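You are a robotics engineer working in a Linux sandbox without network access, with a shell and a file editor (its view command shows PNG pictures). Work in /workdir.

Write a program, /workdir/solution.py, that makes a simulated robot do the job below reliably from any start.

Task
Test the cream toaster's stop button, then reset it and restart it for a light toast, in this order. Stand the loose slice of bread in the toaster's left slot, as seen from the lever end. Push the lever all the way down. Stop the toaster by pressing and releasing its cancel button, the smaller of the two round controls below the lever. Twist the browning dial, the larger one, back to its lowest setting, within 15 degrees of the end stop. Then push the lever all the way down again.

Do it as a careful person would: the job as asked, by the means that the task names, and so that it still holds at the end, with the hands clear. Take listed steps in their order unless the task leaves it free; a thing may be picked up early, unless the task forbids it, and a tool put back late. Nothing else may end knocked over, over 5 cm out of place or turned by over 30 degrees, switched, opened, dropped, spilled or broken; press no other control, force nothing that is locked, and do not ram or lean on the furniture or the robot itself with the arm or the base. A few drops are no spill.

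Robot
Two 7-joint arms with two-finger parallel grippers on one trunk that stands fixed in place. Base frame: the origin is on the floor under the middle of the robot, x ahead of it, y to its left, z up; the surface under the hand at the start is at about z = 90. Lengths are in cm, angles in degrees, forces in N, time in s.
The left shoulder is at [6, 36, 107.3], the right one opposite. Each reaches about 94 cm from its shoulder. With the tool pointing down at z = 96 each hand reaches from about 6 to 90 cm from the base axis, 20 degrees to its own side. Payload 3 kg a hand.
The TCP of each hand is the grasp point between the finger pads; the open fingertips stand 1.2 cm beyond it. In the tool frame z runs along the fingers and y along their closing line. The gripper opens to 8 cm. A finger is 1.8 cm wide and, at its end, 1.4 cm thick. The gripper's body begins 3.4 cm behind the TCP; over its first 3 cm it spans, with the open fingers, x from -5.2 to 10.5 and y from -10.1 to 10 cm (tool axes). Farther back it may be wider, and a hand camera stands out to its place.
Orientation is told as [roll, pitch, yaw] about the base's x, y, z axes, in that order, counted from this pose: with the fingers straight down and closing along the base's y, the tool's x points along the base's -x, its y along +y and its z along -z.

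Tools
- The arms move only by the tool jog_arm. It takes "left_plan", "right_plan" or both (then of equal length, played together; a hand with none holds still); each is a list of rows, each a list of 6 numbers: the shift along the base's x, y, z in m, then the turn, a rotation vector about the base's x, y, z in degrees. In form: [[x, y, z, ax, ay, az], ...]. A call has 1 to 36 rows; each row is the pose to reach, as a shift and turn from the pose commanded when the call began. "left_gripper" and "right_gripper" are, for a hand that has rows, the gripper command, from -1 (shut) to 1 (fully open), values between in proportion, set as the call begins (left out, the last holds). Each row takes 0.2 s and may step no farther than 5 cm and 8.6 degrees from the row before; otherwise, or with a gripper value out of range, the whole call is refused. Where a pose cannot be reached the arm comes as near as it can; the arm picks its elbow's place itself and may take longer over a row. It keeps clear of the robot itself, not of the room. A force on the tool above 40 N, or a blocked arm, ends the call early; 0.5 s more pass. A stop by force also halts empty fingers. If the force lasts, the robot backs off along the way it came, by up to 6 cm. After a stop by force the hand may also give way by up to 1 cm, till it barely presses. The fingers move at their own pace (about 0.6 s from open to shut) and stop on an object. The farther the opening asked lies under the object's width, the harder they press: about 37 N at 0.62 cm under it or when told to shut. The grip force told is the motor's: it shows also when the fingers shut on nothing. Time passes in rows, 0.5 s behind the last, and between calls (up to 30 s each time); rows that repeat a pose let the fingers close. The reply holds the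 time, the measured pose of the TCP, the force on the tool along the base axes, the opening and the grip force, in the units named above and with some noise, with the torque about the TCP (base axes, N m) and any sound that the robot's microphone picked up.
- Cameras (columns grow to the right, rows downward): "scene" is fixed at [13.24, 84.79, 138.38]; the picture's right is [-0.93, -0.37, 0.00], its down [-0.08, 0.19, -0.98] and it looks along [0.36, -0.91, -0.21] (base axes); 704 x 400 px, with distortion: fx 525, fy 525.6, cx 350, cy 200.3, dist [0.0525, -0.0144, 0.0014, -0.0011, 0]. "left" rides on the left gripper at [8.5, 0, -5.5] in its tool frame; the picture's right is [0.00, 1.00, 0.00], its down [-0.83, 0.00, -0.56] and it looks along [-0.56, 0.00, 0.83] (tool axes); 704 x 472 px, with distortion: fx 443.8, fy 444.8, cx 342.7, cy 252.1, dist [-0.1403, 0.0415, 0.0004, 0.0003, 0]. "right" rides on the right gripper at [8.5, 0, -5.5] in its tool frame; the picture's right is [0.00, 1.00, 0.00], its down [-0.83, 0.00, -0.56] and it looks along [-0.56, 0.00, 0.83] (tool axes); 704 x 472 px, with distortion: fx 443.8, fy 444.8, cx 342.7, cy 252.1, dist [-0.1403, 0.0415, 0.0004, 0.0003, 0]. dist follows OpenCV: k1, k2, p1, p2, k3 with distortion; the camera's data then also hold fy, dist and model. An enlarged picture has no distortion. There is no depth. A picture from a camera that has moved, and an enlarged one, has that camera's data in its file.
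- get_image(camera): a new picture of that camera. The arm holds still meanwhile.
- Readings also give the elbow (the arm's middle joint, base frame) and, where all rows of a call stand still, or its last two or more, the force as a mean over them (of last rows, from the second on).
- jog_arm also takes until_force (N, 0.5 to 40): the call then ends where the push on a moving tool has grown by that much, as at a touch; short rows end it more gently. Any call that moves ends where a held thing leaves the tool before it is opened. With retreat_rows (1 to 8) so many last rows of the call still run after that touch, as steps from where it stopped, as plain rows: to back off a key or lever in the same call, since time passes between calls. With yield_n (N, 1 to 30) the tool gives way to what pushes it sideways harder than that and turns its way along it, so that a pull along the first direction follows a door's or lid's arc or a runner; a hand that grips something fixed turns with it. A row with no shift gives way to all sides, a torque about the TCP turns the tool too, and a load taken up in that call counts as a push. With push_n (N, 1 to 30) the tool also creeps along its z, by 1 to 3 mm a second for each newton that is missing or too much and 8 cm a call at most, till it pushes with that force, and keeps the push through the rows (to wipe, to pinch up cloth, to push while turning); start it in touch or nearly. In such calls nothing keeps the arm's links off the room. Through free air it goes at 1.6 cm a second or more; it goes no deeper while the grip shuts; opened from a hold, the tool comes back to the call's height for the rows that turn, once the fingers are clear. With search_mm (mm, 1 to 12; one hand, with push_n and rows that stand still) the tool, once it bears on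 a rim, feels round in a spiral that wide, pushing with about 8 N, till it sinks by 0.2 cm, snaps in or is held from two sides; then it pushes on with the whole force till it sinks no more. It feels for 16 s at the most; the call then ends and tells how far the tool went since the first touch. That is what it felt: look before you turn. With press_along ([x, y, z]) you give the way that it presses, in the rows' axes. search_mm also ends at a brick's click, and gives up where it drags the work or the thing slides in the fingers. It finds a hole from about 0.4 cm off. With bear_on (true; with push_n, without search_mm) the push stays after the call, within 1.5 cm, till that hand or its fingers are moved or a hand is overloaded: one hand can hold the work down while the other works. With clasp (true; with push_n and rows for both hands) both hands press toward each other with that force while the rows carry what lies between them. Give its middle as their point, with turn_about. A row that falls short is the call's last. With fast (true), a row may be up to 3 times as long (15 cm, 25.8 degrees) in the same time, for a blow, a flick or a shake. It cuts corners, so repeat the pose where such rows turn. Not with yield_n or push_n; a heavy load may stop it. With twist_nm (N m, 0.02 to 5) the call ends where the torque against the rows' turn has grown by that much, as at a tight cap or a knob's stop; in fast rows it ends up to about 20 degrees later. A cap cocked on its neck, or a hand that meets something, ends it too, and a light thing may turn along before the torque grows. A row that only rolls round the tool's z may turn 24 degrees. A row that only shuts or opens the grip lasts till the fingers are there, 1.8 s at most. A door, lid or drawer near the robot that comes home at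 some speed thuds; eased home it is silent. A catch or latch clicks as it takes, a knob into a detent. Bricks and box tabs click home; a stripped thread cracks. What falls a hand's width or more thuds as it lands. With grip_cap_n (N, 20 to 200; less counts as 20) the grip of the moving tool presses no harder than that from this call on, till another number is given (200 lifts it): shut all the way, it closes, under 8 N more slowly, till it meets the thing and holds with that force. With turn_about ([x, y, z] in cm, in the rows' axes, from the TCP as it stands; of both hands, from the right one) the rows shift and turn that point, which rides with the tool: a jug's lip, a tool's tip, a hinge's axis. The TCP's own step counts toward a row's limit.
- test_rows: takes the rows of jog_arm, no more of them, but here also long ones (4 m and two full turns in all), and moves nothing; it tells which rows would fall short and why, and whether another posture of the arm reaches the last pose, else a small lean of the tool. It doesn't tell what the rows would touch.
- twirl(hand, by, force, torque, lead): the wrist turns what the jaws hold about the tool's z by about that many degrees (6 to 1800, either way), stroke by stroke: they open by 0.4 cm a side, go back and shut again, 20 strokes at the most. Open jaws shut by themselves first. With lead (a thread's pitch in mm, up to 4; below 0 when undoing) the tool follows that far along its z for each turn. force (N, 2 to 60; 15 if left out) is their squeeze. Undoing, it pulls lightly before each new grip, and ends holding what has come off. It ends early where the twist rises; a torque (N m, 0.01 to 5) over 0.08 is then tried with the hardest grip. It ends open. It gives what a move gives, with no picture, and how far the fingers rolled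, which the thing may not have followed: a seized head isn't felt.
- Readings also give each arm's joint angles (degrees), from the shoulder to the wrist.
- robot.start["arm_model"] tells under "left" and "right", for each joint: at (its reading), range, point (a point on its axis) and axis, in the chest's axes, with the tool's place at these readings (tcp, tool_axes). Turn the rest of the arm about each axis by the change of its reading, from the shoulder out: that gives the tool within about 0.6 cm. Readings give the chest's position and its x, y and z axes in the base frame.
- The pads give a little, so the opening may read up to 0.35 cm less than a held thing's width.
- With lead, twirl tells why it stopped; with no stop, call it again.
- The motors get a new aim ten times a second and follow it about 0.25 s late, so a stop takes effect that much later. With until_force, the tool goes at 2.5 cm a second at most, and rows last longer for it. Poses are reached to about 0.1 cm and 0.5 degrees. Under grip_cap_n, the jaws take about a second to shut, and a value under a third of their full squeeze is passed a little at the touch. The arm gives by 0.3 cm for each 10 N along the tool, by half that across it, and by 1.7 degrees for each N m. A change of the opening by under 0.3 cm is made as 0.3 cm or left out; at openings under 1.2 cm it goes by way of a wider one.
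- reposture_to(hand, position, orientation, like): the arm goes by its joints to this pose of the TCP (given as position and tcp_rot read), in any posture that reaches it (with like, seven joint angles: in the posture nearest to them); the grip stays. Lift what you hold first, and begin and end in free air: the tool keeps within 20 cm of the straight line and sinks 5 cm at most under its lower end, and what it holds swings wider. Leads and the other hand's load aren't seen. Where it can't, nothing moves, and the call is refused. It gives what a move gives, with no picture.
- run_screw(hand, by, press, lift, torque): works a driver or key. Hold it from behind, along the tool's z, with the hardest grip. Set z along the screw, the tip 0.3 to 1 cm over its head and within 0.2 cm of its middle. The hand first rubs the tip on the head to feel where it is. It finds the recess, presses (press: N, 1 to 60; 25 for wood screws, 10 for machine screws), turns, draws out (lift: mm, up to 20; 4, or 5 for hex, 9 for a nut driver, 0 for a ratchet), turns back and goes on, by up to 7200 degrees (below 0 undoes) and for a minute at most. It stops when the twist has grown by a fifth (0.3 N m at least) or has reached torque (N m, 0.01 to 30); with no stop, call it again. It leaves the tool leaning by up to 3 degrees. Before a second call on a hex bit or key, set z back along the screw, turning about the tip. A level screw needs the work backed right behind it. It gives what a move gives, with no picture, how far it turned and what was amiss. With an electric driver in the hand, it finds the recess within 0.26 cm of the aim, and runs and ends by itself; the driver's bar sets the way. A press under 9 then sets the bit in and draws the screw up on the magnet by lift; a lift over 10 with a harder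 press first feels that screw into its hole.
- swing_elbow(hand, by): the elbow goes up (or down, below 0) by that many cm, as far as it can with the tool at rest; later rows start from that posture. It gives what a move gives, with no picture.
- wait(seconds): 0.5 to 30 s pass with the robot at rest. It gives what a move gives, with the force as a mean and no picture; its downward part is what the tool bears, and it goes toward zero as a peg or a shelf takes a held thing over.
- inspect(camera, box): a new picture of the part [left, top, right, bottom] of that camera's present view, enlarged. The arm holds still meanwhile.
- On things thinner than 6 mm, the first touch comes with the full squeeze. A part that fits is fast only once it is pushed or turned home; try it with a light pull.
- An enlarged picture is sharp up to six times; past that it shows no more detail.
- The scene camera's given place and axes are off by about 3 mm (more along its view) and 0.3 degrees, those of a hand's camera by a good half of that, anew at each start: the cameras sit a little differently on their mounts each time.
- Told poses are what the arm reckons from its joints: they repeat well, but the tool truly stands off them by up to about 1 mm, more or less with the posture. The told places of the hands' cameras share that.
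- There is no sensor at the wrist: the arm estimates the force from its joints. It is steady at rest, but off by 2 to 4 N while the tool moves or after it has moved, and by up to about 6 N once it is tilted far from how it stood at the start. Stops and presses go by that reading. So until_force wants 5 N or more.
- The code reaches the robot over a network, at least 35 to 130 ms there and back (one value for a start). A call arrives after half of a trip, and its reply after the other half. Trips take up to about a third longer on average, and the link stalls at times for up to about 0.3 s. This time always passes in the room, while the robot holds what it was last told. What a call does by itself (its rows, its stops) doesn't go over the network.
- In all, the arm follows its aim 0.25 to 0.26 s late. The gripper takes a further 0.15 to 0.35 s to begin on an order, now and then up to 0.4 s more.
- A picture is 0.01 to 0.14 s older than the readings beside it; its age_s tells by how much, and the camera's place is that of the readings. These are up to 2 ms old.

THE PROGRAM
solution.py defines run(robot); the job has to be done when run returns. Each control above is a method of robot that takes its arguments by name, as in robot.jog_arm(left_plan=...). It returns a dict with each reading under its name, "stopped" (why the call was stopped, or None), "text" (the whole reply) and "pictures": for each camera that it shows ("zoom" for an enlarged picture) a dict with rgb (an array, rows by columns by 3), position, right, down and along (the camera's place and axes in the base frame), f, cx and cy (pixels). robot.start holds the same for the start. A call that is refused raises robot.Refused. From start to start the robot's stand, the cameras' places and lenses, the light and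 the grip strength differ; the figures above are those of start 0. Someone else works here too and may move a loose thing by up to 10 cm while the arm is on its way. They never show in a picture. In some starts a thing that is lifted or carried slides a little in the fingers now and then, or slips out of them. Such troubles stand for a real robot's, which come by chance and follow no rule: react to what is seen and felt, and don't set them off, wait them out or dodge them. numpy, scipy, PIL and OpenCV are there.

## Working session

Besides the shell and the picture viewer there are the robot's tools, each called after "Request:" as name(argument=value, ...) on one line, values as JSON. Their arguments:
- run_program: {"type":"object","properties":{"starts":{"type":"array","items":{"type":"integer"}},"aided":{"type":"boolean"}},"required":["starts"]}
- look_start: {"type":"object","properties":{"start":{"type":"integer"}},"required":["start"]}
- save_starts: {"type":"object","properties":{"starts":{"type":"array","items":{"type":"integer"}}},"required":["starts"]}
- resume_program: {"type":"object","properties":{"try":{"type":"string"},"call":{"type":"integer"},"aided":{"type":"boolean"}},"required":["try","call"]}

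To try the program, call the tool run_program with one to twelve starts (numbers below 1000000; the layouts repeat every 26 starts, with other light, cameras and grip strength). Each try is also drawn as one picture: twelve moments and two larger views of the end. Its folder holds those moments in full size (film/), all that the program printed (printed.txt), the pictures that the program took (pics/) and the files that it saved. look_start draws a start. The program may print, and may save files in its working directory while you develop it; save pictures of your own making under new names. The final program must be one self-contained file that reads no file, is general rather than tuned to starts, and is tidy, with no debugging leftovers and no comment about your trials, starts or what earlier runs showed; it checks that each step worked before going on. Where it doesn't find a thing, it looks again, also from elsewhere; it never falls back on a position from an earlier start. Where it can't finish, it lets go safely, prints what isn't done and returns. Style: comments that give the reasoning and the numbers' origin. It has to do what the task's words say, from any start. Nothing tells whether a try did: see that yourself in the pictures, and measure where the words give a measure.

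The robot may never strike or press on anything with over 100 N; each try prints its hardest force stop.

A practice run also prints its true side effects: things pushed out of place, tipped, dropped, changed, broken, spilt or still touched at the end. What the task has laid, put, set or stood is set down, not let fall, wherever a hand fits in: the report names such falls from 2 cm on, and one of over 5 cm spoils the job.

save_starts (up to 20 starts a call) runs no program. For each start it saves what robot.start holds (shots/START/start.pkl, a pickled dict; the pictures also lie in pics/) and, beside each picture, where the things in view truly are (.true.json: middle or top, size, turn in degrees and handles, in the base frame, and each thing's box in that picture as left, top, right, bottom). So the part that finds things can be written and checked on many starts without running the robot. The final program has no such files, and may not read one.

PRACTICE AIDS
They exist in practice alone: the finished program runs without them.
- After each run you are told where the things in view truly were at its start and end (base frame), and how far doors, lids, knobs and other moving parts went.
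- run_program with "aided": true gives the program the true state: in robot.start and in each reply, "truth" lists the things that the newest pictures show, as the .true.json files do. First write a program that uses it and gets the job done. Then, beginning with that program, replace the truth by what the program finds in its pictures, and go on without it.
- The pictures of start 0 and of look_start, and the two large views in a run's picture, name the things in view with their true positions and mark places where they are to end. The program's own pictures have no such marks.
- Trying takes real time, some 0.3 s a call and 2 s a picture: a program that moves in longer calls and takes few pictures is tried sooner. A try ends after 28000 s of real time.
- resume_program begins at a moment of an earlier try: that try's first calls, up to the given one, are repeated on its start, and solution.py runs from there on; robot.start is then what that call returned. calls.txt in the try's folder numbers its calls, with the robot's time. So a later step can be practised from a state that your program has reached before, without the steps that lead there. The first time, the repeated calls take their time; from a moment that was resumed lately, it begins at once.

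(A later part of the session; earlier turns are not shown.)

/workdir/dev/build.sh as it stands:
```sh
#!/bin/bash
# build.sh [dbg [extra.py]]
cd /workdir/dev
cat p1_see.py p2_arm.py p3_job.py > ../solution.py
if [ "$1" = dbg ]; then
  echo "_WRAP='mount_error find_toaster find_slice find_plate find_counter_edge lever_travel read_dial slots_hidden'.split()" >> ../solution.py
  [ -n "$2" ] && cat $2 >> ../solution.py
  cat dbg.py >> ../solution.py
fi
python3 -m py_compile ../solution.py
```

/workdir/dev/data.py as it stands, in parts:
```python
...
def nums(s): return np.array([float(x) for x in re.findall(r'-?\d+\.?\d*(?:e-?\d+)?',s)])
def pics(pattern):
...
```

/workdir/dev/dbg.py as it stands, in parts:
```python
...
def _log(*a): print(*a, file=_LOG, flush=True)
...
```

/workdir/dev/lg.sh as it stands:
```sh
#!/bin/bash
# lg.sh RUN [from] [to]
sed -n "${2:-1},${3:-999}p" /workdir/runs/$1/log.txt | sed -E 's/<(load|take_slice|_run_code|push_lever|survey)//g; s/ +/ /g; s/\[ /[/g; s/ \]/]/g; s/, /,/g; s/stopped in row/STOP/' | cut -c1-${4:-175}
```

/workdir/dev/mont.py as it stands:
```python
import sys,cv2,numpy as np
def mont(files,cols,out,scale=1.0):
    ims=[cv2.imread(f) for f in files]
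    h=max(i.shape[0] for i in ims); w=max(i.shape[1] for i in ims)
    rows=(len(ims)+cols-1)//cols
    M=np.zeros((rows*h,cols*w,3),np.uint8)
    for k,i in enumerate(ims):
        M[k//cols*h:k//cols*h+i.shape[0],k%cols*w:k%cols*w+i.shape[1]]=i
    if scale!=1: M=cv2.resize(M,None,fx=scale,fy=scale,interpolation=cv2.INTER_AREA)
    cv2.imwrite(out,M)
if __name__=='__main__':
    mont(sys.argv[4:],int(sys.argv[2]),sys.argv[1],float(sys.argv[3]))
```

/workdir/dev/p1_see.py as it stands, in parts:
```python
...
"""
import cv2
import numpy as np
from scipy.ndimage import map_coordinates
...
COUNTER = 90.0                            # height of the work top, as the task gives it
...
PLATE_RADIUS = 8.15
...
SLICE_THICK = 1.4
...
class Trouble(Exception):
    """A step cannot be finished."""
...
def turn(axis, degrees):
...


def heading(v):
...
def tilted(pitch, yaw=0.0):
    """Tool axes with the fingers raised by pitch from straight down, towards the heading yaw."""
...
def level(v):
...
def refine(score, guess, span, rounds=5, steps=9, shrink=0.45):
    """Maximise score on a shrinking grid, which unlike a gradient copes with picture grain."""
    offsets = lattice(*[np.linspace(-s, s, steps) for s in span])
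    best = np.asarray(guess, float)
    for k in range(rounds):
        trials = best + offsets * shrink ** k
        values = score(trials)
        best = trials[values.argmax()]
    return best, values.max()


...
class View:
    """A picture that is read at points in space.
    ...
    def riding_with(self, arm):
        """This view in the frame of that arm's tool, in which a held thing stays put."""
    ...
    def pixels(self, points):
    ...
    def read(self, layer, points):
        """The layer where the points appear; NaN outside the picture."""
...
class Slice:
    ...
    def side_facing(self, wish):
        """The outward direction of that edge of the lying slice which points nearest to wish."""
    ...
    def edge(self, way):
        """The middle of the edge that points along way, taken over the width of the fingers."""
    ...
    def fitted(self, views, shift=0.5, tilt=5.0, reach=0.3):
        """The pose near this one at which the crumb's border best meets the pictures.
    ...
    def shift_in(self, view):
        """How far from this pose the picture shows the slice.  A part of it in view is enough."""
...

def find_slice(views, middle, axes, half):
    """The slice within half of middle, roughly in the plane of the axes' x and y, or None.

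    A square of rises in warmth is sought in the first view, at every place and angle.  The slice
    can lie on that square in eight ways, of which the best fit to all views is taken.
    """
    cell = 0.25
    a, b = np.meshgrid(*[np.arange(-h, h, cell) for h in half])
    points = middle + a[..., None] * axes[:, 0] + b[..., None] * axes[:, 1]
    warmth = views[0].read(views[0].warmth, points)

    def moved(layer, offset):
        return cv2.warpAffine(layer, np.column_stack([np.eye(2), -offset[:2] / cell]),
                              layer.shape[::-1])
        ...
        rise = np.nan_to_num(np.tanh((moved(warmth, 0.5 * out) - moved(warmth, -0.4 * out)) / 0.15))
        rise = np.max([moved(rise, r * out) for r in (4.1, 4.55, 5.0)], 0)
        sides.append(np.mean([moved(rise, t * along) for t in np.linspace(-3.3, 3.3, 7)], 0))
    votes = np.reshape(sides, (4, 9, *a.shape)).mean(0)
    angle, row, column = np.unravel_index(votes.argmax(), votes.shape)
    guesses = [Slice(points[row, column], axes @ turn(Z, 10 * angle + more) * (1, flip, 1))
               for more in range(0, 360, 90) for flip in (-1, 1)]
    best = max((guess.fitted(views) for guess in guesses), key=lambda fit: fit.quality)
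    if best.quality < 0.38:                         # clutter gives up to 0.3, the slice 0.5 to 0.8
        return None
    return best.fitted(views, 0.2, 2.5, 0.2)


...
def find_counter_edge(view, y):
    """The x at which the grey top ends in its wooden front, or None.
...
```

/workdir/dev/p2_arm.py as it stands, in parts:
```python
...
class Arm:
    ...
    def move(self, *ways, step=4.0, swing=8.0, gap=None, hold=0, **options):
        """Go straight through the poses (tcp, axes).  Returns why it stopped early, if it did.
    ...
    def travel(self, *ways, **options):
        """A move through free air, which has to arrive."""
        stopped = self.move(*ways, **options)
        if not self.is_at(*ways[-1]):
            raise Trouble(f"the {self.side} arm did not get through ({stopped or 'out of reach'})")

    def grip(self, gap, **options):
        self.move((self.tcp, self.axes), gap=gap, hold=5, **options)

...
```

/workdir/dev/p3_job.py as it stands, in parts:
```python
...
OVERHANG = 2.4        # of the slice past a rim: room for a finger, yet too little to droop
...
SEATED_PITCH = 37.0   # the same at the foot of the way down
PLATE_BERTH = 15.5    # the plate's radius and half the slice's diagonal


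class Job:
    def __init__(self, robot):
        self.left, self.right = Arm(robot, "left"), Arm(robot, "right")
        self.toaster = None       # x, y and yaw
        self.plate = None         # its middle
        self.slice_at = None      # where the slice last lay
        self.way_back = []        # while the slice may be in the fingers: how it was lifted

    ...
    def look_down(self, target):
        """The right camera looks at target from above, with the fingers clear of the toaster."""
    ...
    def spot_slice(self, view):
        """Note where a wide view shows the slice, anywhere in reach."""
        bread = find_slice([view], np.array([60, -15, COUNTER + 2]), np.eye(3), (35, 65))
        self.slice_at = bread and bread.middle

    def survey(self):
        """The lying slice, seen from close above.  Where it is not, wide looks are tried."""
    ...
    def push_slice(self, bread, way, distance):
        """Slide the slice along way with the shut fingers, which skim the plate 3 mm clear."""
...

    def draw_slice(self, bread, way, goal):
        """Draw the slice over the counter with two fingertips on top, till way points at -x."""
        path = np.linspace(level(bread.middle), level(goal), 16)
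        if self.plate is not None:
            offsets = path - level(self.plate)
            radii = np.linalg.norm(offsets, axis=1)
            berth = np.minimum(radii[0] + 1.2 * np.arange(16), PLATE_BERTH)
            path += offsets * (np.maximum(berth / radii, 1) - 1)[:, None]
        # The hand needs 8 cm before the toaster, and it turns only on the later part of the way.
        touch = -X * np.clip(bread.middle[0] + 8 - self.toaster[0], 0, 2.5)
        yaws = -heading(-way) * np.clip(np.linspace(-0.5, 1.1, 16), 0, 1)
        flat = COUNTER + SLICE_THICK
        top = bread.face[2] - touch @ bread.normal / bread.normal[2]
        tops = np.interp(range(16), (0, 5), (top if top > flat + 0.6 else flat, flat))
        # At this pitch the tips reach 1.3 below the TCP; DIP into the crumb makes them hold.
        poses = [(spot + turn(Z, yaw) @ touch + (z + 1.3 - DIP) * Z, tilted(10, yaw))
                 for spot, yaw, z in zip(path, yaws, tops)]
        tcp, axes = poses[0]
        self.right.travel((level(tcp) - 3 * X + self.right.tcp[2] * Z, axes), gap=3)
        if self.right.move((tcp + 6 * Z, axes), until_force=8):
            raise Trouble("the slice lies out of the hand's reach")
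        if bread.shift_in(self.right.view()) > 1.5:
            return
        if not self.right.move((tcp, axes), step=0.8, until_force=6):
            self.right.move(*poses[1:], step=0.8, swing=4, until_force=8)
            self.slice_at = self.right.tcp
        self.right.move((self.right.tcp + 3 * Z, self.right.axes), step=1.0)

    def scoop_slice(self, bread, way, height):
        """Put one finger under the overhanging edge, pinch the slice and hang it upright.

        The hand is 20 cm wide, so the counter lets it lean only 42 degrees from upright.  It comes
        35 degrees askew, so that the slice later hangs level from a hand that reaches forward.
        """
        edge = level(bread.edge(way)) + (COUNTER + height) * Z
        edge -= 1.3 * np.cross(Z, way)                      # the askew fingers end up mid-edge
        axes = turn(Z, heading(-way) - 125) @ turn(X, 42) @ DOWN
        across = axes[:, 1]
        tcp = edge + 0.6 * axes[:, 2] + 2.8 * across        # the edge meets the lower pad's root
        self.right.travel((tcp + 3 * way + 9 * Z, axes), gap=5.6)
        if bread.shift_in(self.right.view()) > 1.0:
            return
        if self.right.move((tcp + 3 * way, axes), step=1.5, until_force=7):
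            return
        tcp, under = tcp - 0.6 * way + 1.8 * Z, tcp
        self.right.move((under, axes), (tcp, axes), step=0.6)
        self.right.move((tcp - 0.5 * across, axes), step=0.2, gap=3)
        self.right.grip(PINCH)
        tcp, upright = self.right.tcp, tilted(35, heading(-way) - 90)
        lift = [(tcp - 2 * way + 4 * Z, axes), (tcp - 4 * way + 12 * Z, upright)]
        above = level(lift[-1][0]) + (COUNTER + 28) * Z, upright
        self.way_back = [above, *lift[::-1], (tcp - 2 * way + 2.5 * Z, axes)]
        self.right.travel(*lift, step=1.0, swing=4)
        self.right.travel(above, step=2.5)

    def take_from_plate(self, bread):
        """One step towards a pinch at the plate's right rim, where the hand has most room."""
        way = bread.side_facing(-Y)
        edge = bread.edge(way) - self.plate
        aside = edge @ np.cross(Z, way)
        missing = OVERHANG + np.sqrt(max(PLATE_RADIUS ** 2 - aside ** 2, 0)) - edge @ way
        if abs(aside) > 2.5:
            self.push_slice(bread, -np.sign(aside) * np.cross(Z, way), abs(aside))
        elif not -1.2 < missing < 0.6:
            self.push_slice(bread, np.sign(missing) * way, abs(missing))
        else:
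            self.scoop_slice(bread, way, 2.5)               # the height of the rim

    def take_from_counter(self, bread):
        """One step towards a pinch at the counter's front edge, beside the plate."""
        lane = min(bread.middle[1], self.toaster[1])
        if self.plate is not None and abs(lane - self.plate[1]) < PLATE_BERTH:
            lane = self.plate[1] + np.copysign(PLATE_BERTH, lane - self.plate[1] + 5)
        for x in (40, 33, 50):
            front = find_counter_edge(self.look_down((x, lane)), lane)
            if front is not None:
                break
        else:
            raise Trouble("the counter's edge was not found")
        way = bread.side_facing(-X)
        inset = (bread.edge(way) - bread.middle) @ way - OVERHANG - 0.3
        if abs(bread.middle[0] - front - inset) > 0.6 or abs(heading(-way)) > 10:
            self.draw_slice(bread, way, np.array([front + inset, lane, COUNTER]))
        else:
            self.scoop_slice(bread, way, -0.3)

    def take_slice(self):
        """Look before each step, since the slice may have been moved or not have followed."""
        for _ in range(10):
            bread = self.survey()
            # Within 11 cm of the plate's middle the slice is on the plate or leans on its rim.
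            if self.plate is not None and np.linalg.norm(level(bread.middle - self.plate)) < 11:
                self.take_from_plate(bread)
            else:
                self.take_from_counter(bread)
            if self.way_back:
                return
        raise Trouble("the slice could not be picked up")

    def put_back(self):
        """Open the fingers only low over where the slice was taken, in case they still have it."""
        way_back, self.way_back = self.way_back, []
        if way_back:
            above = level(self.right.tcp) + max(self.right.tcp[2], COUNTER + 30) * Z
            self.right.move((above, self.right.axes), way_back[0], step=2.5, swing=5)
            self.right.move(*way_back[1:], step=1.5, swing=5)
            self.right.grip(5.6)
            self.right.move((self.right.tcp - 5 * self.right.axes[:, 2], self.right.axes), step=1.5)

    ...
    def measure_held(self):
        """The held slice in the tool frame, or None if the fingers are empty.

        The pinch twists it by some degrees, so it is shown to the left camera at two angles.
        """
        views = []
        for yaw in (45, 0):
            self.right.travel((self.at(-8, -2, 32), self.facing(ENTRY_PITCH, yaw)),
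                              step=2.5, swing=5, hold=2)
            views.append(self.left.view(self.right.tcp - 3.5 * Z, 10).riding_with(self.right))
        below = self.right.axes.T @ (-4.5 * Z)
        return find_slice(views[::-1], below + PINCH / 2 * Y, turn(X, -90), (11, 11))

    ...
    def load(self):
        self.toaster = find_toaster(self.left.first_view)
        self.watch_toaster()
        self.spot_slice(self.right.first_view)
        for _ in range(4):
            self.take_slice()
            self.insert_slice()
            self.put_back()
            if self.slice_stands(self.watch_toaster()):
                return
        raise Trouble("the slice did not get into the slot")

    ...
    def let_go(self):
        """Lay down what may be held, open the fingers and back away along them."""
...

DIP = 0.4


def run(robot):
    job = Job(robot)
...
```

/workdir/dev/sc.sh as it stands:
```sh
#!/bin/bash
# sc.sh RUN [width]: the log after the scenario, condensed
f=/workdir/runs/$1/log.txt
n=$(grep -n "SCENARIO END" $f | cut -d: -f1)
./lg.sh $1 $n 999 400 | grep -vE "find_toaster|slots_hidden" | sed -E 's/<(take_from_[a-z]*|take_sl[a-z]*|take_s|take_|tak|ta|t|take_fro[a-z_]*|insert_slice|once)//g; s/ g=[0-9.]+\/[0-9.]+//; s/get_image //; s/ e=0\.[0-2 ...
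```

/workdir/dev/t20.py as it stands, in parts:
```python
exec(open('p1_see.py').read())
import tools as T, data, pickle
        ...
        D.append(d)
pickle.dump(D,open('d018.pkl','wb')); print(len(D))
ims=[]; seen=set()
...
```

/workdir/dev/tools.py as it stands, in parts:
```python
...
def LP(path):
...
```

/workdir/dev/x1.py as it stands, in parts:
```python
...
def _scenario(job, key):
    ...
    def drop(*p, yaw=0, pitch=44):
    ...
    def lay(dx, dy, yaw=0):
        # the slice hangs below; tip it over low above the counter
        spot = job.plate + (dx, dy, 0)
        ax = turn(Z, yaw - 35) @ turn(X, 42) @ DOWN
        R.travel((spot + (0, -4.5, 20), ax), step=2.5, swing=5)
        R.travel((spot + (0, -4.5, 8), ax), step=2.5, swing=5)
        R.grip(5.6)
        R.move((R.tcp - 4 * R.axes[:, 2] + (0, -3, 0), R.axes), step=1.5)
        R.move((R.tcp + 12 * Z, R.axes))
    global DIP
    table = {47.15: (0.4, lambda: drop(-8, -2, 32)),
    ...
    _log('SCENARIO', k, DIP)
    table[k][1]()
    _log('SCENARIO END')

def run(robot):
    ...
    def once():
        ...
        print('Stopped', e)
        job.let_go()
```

View /workdir/dev/m1.png

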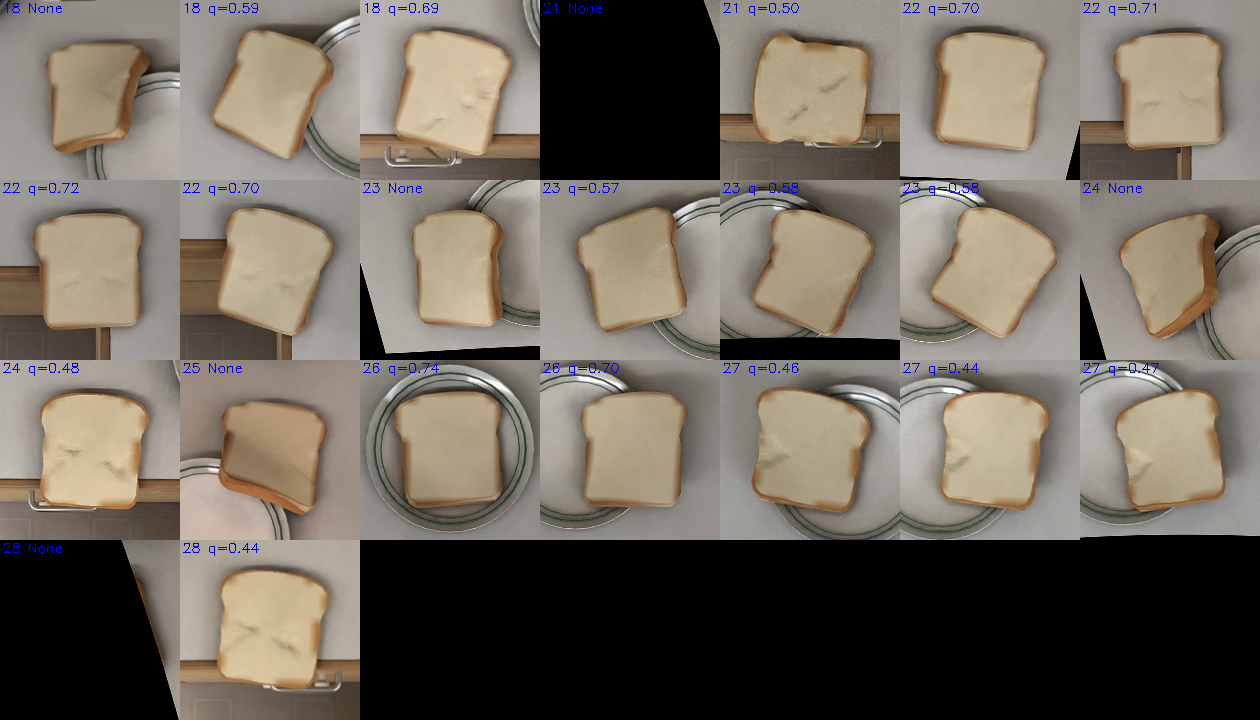

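```bash
cd /workdir/dev; cat > t21.py <<'EOF'
src=open('p1_see.py').read().replace("    if best.quality < 0.38: ","    return best\n    if 0: ")
exec(src)
import tools as T, data, pickle
from multiprocessing import Pool
np.set_printoptions(precision=2,suppress=True,linewidth=190)
D=pickle.load(open('d018.pkl','rb'))
def view(d): return View(T.LP(d['file']),d['shift'],View(T.LP(d['first'])).grey)
def one(d):
    v=view(d); t=d['truth']; wide=d['last'].startswith('survey')
    a=[x for x in d['after'] if x.startswith('find_slice')][0]
    if not wide and 'None' not in a: return None
    if wide: b=find_slice([v],np.array([60,-15,92.]),np.eye(3),(35,65))
    else: b=find_slice([v],d['pose']['right'][0]*(1,1,0)+(-1,0,92.),np.eye(3),(18,22))
    uv=v.pixels(t) if t is not None else (0,0)
    return f"{d['run'][-2:]} {'wide' if wide else 'near'} truth {t} uv {np.round(uv)} q={b.quality:.2f} mid={b.middle} n={b.normal} err={np.linalg.norm((b.middle-t)[:2]) if t is not None else -1:.1f}"
with Pool(2) as p:
    for r in p.map(one,D):
        if r: print(r)
EOF
python3 t21.py
```

```text
17 near truth [ 31.3 -28.5   0.7] uv [391. -12.] q=0.12 mid=[ 60.49 -36.68  90.83] n=[0.04 0.22 0.98] err=30.3
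17 wide truth [ 31.3 -28.5   0.7] uv [348. -42.] q=0.03 mid=[ 43.37 -19.48  89.91] n=[ 0.07 -0.02  1.  ] err=15.1
17 wide truth [ 31.3 -28.5   0.7] uv [273. -41.] q=0.20 mid=[89.02 25.49 91.6 ] n=[ 0.26 -0.26  0.93] err=79.0
17 wide truth [ 31.3 -28.5   0.7] uv [441. -40.] q=0.09 mid=[ 43.63 -23.81  90.13] n=[-0.18 -0.01  0.98] err=13.2
18 near truth [ 64.3 -22.2  91.9] uv [538. 268.] q=0.27 mid=[ 63.84 -20.59  91.79] n=[0.04 0.21 0.98] err=1.7
18 wide truth [ 64.3 -22.2  91.9] uv [406. 260.] q=0.28 mid=[ 65.71 -22.51  91.62] n=[-0.06  0.35  0.93] err=1.4
18 wide truth [ 64.3 -22.2  91.9] uv [242. 261.] q=0.41 mid=[ 65.34 -22.32  92.47] n=[-0.14  0.35  0.92] err=1.0
20 near truth [25.7 -1.5  3.6] uv [508. -33.] q=0.11 mid=[ 61.07 -36.43  90.51] n=[0.04 0.11 0.99] err=49.7
20 wide truth [25.7 -1.5  3.6] uv [454. -66.] q=0.05 mid=[ 44.7  -18.82  90.9 ] n=[-0.1  -0.03  1.  ] err=25.7
20 wide truth [25.7 -1.5  3.6] uv [375. -65.] q=0.22 mid=[88.   24.39 92.64] n=[ 0.14 -0.19  0.97] err=67.5
20 wide truth [25.7 -1.5  3.5] uv [547. -60.] q=0.19 mid=[ 38.7  -25.49  93.12] n=[ 0.07 -0.05  1.  ] err=27.3
21 near truth [60.2 -4.4 90.7] uv [818. 212.] q=0.09 mid=[ 60.29 -36.92  91.35] n=[-0.11 -0.29  0.95] err=32.5
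21 wide truth [60.2 -4.4 90.7] uv [555. 227.] q=0.54 mid=[60.68 -3.98 89.54] n=[0.03 0.02 1.  ] err=0.6
23 near truth [ 55.3 -26.6  92.4] uv [573. 137.] q=0.36 mid=[ 55.56 -25.9   92.26] n=[-0.03  0.04  1.  ] err=0.7
23 wide truth [ 55.3 -26.6  92.4] uv [374. 194.] q=0.72 mid=[ 55.87 -26.69  91.13] n=[-0.11  0.32  0.94] err=0.6
24 near truth [ 61.5 -24.3  91.6] uv [583. 229.] q=0.27 mid=[ 59.8  -22.62  92.44] n=[0.04 0.19 0.98] err=2.4
24 wide truth [ 61.5 -24.3  91.6] uv [392. 239.] q=0.27 mid=[ 60.95 -22.79  91.36] n=[ 0.28 -0.14  0.95] err=1.6
24 wide truth [ 61.5 -24.3  91.6] uv [223. 239.] q=0.43 mid=[ 61.88 -24.63  90.84] n=[ 0.23 -0.11  0.97] err=0.5
25 near truth [ 67.1 -41.6  91.6] uv [339. 305.] q=0.28 mid=[ 66.55 -43.38  92.99] n=[0.25 0.03 0.97] err=1.9
25 wide truth [ 67.1 -41.6  91.6] uv [253. 276.] q=0.33 mid=[ 70.16 -42.56  90.49] n=[-0.07 -0.28  0.96] err=3.2
25 wide truth [ 67.1 -41.6  91.6] uv [101. 277.] q=0.05 mid=[ 43.38 -14.16  90.45] n=[ 0.02 -0.02  1.  ] err=36.3
25 wide truth [ 67.1 -41.6  91.6] uv [451. 277.] q=0.36 mid=[ 69.52 -42.04  90.92] n=[-0.07 -0.2   0.98] err=2.5
28 near truth [61.6 -8.4 90.7] uv [767. 231.] q=0.12 mid=[ 60.85 -36.31  91.05] n=[-0.02  0.27  0.96] err=27.9
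28 wide truth [61.6 -8.4 90.7] uv [522. 237.] q=0.49 mid=[62.3  -8.23 89.86] n=[0.04 0.01 1.  ] err=0.7
```

```bash
cd /workdir/dev; for s in 19 23 26 27; do ./sc.sh 018_start$s 150 | grep -A1 inspect | grep FS; ./sc.sh 018_start$s 150 | tail -9 | grep shift; done; ls ../runs/018_start27/pics/*zoom.png; python3 mont.py m1.png 4 0.45 $(ls ../runs/018_start27/pics/*zoom.png | tail -2) $(ls ../runs/018_start19/pics/*zoom.png | tail -2) $(ls ../runs/018_start23/pics/*zoom.png )
```

```text
 FS None
 FS q=0.59 mid=[1.85 -0.18 4.13] n=[0.09 0.99 -0.12] x=[-0.79 0.14 0.59]
 shift_in 0.38
 FS None
 FS q=0.56 mid=[2.19 -0.13 3.95] n=[0.13 0.98 -0.12] x=[-0.82 0.18 0.54]
 shift_in 0.41
 FS None
 FS q=0.53 mid=[2.77 -0.47 4.09] n=[0.04 1. -0.09] x=[-0.75 0.09 0.66]
 shift_in 0.35
 FS None
 FS q=0.37 mid=[2.02 -0.27 3.97] n=[0.09 0.99 -0.07] x=[-0.85 0.12 0.52]
 shift_in 0.42
../runs/018_start27/pics/035_zoom.png
../runs/018_start27/pics/037_zoom.png
../runs/018_start27/pics/107_zoom.png
../runs/018_start27/pics/109_zoom.png
```

View /workdir/dev/m1.png

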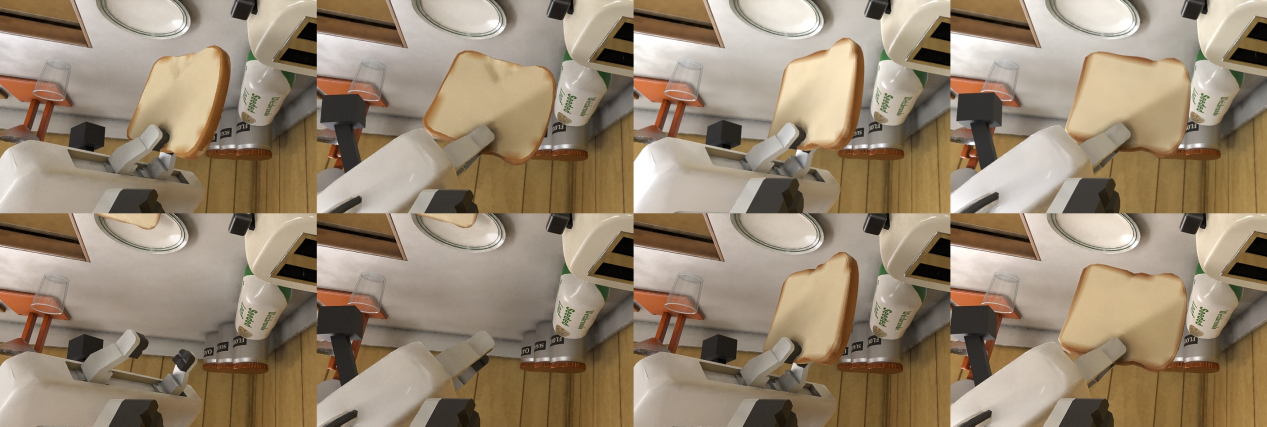

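```bash
cd /workdir/dev; cat > t22.py <<'EOF'
import sys
src=open(sys.argv[1] if len(sys.argv)>1 else 'p1_see.py').read().replace("    if best.quality < 0.38: ","    best.fine=best.fitted(views, 0.2, 2.5, 0.2); return best\n    if 0: ")
exec(src)
import tools as T, data, pickle, itertools, types
from multiprocessing import Pool
np.set_printoptions(precision=2,suppress=True,linewidth=190)
def view(d): return View(T.LP(d['file']),d['shift'],View(T.LP(d['first'])).grey)
def ride(d): return view(d).riding_with(types.SimpleNamespace(tcp=d['pose']['right'][0],axes=d['pose']['right'][1]))
P=[]
for _,g in itertools.groupby(data.pics('01[78]_*'),key=lambda d:d['run']):
    z=[d for d in g if d['zoom']]
    P+=list(zip(z[::2],z[1::2]))
def one(p):
    a,b=p; ax=b['pose']['right'][1]
    h=find_slice([ride(b),ride(a)],ax.T@(-4.5*Z)+0.4*Y,turn(X,-90),(11,11))
    t=data.nums(b['line'].split('left')[1])[:3]; tl=ax.T@(t-b['pose']['right'][0])
    return f"{b['run']} {'held ' if t[2]>110 else 'EMPTY'} q={h.quality:.2f} fine {h.fine.quality:.2f} mid={h.fine.middle} truth={tl if t[2]>110 else ''} n={h.fine.normal}"
with Pool(2) as p:
    for r in sorted(p.map(one,P),key=lambda r:r.split()[1]): print(r)
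EOF
python3 t22.py
```

```text
018_start17 EMPTY q=0.14 fine 0.11 mid=[-0.45  0.47  6.42] truth= n=[ 0.07  0.99 -0.12]
018_start18 EMPTY q=0.18 fine 0.15 mid=[-0.88  0.98  7.54] truth= n=[ 0.01  0.99 -0.14]
018_start19 EMPTY q=0.20 fine 0.17 mid=[-1.14  1.63  7.25] truth= n=[-0.06  1.   -0.06]
018_start20 EMPTY q=0.20 fine 0.17 mid=[-1.21  1.75  6.84] truth= n=[ 0.09  0.99 -0.08]
018_start21 EMPTY q=0.18 fine 0.15 mid=[-0.88  0.92  7.49] truth= n=[ 0.06  0.99 -0.12]
018_start22 EMPTY q=0.19 fine 0.16 mid=[ 7.85  0.44 -2.33] truth= n=[-0.06  0.97 -0.24]
018_start23 EMPTY q=0.17 fine 0.14 mid=[-1.03  0.73  7.53] truth= n=[ 0.24  0.95 -0.2 ]
018_start24 EMPTY q=0.18 fine 0.18 mid=[-0.96  1.38  7.13] truth= n=[ 0.03  1.   -0.05]
018_start25 EMPTY q=0.22 fine 0.18 mid=[-0.75  0.91  7.23] truth= n=[-0.01  1.   -0.05]
018_start26 EMPTY q=0.18 fine 0.18 mid=[-0.73  1.03  7.35] truth= n=[-0.05  1.   -0.04]
018_start27 EMPTY q=0.18 fine 0.16 mid=[-1.18  1.72  7.25] truth= n=[ 0.02  1.   -0.02]
018_start28 EMPTY q=0.20 fine 0.16 mid=[-1.03  1.37  7.21] truth= n=[ 0.01  1.   -0.1 ]
017_start101 held  q=0.64 fine 0.61 mid=[ 2.64 -0.18  3.94] truth=[ 2.68 -0.05  3.95] n=[ 0.06  0.99 -0.09]
017_start111 held  q=0.65 fine 0.57 mid=[ 2.1  -0.15  4.12] truth=[2.1 0.  4. ] n=[ 0.07  0.99 -0.12]
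017_start17 held  q=0.63 fine 0.58 mid=[ 1.83 -0.2   4.3 ] truth=[ 1.94 -0.12  4.19] n=[ 0.08  0.99 -0.11]
017_start18 held  q=0.61 fine 0.58 mid=[ 1.78 -0.16  4.19] truth=[2.02 0.05 4.23] n=[ 0.12  0.98 -0.14]
017_start19 held  q=0.63 fine 0.55 mid=[ 2.   -0.25  4.23] truth=[2.19 0.1  4.12] n=[ 0.08  0.99 -0.12]
017_start20 held  q=0.62 fine 0.58 mid=[ 2.16 -0.13  4.19] truth=[ 2.11 -0.01  4.21] n=[ 0.1   0.99 -0.14]
018_start19 held  q=0.64 fine 0.59 mid=[ 1.84 -0.17  4.11] truth=[2.06 0.01 4.15] n=[ 0.08  0.99 -0.13]
018_start23 held  q=0.60 fine 0.55 mid=[ 2.19 -0.12  3.93] truth=[ 2.25 -0.15  4.11] n=[ 0.14  0.98 -0.13]
018_start26 held  q=0.59 fine 0.53 mid=[ 2.77 -0.47  4.09] truth=[ 2.69 -0.22  3.91] n=[ 0.04  1.   -0.09]
018_start27 held  q=0.44 fine 0.37 mid=[ 2.01 -0.28  3.98] truth=[ 2.18 -0.37  3.98] n=[ 0.09  0.99 -0.08]
```

```bash
cd /workdir/dev; python3 - <<'EOF'
import re
def sub(f, a, b):
    s=open(f).read(); assert s.count(a)==1,(f,a,s.count(a)); open(f,'w').write(s.replace(a,b))
sub('p1_see.py','def find_slice(views, middle, axes, half):','def find_slice(views, middle, axes, half, least=0.25):')
sub('p1_see.py','''    can lie on that square in eight ways, of which the best fit to all views is taken.
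''','''    can lie on that square in eight ways, of which the best fit to all views is taken.  Its quality
    is up to 0.2 for clutter, 0.3 for a bent slice, 0.45 for its paler face and 0.7 for the other.
''')
sub('p1_see.py','''    if best.quality < 0.38:                         # clutter gives up to 0.3, the slice 0.5 to 0.8
        return None
    return best.fitted(views, 0.2, 2.5, 0.2)
''','''    return best.fitted(views, 0.2, 2.5, 0.2) if best.quality > least else None
''')
sub('p2_arm.py','''        stopped = self.move(*ways, **options)
        if not self.is_at''','''        stopped = self.move(*ways, **options)
        for _ in range(3):
            # The arm's word that a soft thing has left it is not sure; a picture will tell.
            if stopped and "held thing" in stopped:
                stopped = self.move(ways[-1], **options)
        if not self.is_at''')
f='p3_job.py'
sub(f,'''PLATE_BERTH = 15.5    # the plate's radius and half the slice's diagonal
''','''PLATE_BERTH = 15.7    # the plate's radius and half the slice's diagonal
DIP = 0.35            # how deep fingertips go into the crumb to draw the slice, at a few N
''')
sub(f,'''DIP = 0.4


''','')
sub(f,'''        self.plate = None         # its middle
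''','''        self.plate = -500.0 * Y   # its middle; far out of the way until it is seen
        self.front = None         # x of the counter's edge
''')
sub(f,'''        """Note where a wide view shows the slice, anywhere in reach."""
        bread = find_slice([view], np.array([60, -15, COUNTER + 2]), np.eye(3), (35, 65))
''','''        """Note where a wide view shows the slice, anywhere that the right hand can work."""
        bread = find_slice([view], np.array([58, -25, COUNTER + 2]), np.eye(3), (30, 48))
''')
s=open(f).read()
a=s.index('    def draw_slice'); b=s.index('    def scoop_slice')
s=s[:a]+'''    def draw_slice(self, bread, goal, spin):
        """Draw the slice round the plate to goal with two fingertips on top, turning it by spin."""
        offsets = level(np.linspace(bread.middle, goal, 16) - self.plate)
        radii = np.linalg.norm(offsets, axis=1)
        berths = np.maximum(radii, np.minimum(radii[0] + 1.2 * np.arange(16), PLATE_BERTH))
        path = level(self.plate) + offsets * (berths / radii)[:, None]
        # The middle of a slice that leans on the rim sinks as it is drawn off.
        tops = COUNTER + SLICE_THICK + np.interp(berths, (8, 11, 14), (2.0, 1.0, 0.0))
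        # The hand needs 8 cm before the toaster, and it turns only on the later part of the way.
        touch = -X * np.clip(bread.middle[0] + 8 - self.toaster[0], 0, 2.5)
        yaws = spin * np.clip(np.linspace(-0.5, 1.1, 16), 0, 1)
        # At this pitch the tips reach 1.3 below the TCP.
        poses = [(spot + turn(Z, yaw) @ touch + (top + 1.3 - DIP) * Z, tilted(10, yaw))
                 for spot, yaw, top in zip(path, yaws, tops)]
        tcp, axes = poses[0]
        self.right.travel((level(tcp) - 3 * X + self.right.tcp[2] * Z, axes), gap=3)
        if self.right.move((tcp + 6 * Z, axes), until_force=8):
            raise Trouble("the slice lies out of the hand's reach")
        if bread.shift_in(self.right.view()) > 1.5:
            return
        if not self.right.move((tcp, axes), step=0.8, until_force=6):
            self.right.move(*poses[1:], step=0.8, swing=4, until_force=8)
            self.slice_at = self.right.tcp
        self.right.move((self.right.tcp + 3 * Z, self.right.axes), step=1.0)

'''+s[b:]
a=s.index('    def take_from_counter'); b=s.index('    def put_back')
s=s[:a]+'''    def take_from_counter(self, bread):
        """One step towards a pinch at the counter's front edge, to one side of the plate."""
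        for x in (40, 33, 50):
            if self.front is None:
                self.front = find_counter_edge(self.look_down((x, -25)), -25)
        if self.front is None:
            raise Trouble("the counter's edge was not found")
        # This near the trunk the wrist reaches the pinch only for a slice that is turned 20
        # degrees to the left and does not lie straight before the shoulder.
        wish = turn(Z, 20) @ -X
        lane = max(self.plate[1] + PLATE_BERTH, -18)
        if bread.middle[1] < self.plate[1] - 3:
            lane = self.plate[1] - PLATE_BERTH
        way = bread.side_facing(wish)
        spin = heading(-wish) - heading(-way)
        x = self.front - OVERHANG - 0.2 - wish[0] * (bread.edge(way) - bread.middle) @ way
        if abs(bread.middle[0] - x) > 0.6 or abs(bread.middle[1] - lane) > 2 or abs(spin) > 8:
            self.draw_slice(bread, np.array([x, lane, COUNTER]), spin)
        else:
            self.scoop_slice(bread, way, -0.3)

    def take_slice(self):
        """Look before each step, since the slice may have been moved or not have followed."""
        for _ in range(10):
            bread = self.survey()
            if np.linalg.norm(level(bread.middle - self.plate)) < PLATE_RADIUS + 0.8:
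                self.take_from_plate(bread)
            else:
                self.take_from_counter(bread)
            if self.way_back:
                return
        raise Trouble("the slice could not be picked up")

'''+s[b:]
open(f,'w').write(s)
sub(f,'''            self.push_slice(bread, np.sign(missing) * way, abs(missing))
''','''            self.push_slice(bread, np.sign(missing) * way, max(abs(missing), 1.3))
''')
sub(f,'''            self.right.move((above, self.right.axes), way_back[0], step=2.5, swing=5)
            self.right.move(*way_back[1:], step=1.5, swing=5)
''','''            self.right.travel((above, self.right.axes), way_back[0], step=2.5, swing=5)
            self.right.travel(*way_back[1:], step=1.5, swing=5)
''')
sub(f,"turn(X, -90), (11, 11))","turn(X, -90), (11, 11), 0.33)")
sub(f,'''        self.put_back()
        self.right.grip(max(self.right.gap, 4.2))
        self.right.move((self.right.tcp - 8 * self.right.axes[:, 2], self.right.axes), step=1.5)
''','''        self.put_back()
        self.right.grip(max(self.right.gap, 4.2))
        self.right.move((self.right.tcp - 8 * self.right.axes[:, 2], self.right.axes), step=1.5)
''')
sub(f,'''            job.let_go()
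            return
''','''            with suppress(Trouble, robot.Refused):
                job.let_go()
            return
''')
sub('p1_see.py','import cv2\n','from contextlib import suppress\n\nimport cv2\n')
EOF
python3 - <<'EOF'
s=open('/workdir/dev/x1.py').read()
a=s.index("    global DIP"); b=s.index("    table[k][1]()")
s=s[:a]+'''    table = {47.15: lambda: drop(-9, -6, 18),
             45.3: lambda: drop(-11, -14, 30, yaw=15),
             59.02: lambda: lay(0, -11, -10),
             55.64: lambda: lay(3, 24, 40),
             46.52: lambda: drop(-8, -2, 32, yaw=45),
             47.73: lambda: lay(0, -14),
             52.91: lambda: lay(0, 19, 20),
             53.91: lambda: drop(-13, -20, 29),
             47.84: lambda: lay(11, 0),
             52.63: lambda: lay(2, -12, 15),
             61.48: lambda: lay(-5, -7, 30),
             46.51: lambda: drop(-10, -8, 31, yaw=30),
             46.7: lambda: lay(1, 20, 0)}
    k = min(table, key=lambda v: abs(v - key))
    _log('SCENARIO', k)
'''+s[b:].replace('table[k][1]()','table[k]()')
open('/workdir/dev/x1.py','w').write(s)
EOF
./build.sh dbg x1.py && echo ok; python3 - <<'EOF'
import pickle,json,glob
for s in range(17,40):
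    st=pickle.load(open(f'/workdir/shots/{s}/start.pkl','rb'))
    t=json.load(open(sorted(glob.glob(f'/workdir/shots/{s}/**/*right.true.json',recursive=True))[0]))
    t=t['things'] if isinstance(t,dict) else t
    print(s,st['left_position'][0],[x['centre'] for x in t if x['name']=='pie plate'],end='; ')
EOF
```

```text
ok
17 47.15 [[58.0, -35.0, 91.2]]; 18 45.3 [[58.0, -30.0, 91.2]]; 19 59.02 [[58.0, -35.0, 91.2]]; 20 55.64 [[58.0, -35.0, 91.2]]; 21 46.52 [[58.0, -35.0, 91.2]]; 22 47.73 [[58.0, -35.0, 91.2]]; 23 52.91 []; 24 53.91 [[58.0, -35.0, 91.2]]; 25 47.84 [[58.0, -35.0, 91.2]]; 26 52.63 [[53.0, -40.0, 91.2]]; 27 61.48 [[58.0, -30.0, 91.2]]; 28 46.51 [[58.0, -35.0, 91.2]]; 29 47.54 [[53.0, -40.0, 91.2]]; 30 46.7 [[58.0, -30.0, 91.2]]; 31 61.95 []; 32 55.95 [[53.0, -40.0, 91.2]]; 33 47.79 [[58.0, -30.0, 91.2]]; 34 49.88 [[58.0, -35.0, 91.2]]; 35 48.12 [[53.0, -40.0, 91.2]]; 36 54.65 [[58.0, -30.0, 91.2]]; 37 47.69 [[58.0, -35.0, 91.2]]; 38 63.1 [[58.0, -30.0, 91.2]]; 39 47.98 [[58.0, -35.0, 91.2]]; 
```

```bash
cd /workdir/dev; sed -i 's/             46.7: lambda: lay(1, 20, 0)}/             47.54: lambda: lay(0, 21, 10), 55.95: lambda: lay(0, -14), 48.12: lambda: drop(-10, -8, 20),\n             46.7: lambda: lay(1, 20, 0)}/' x1.py; ./build.sh dbg x1.py && echo ok
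```

```text
ok
```

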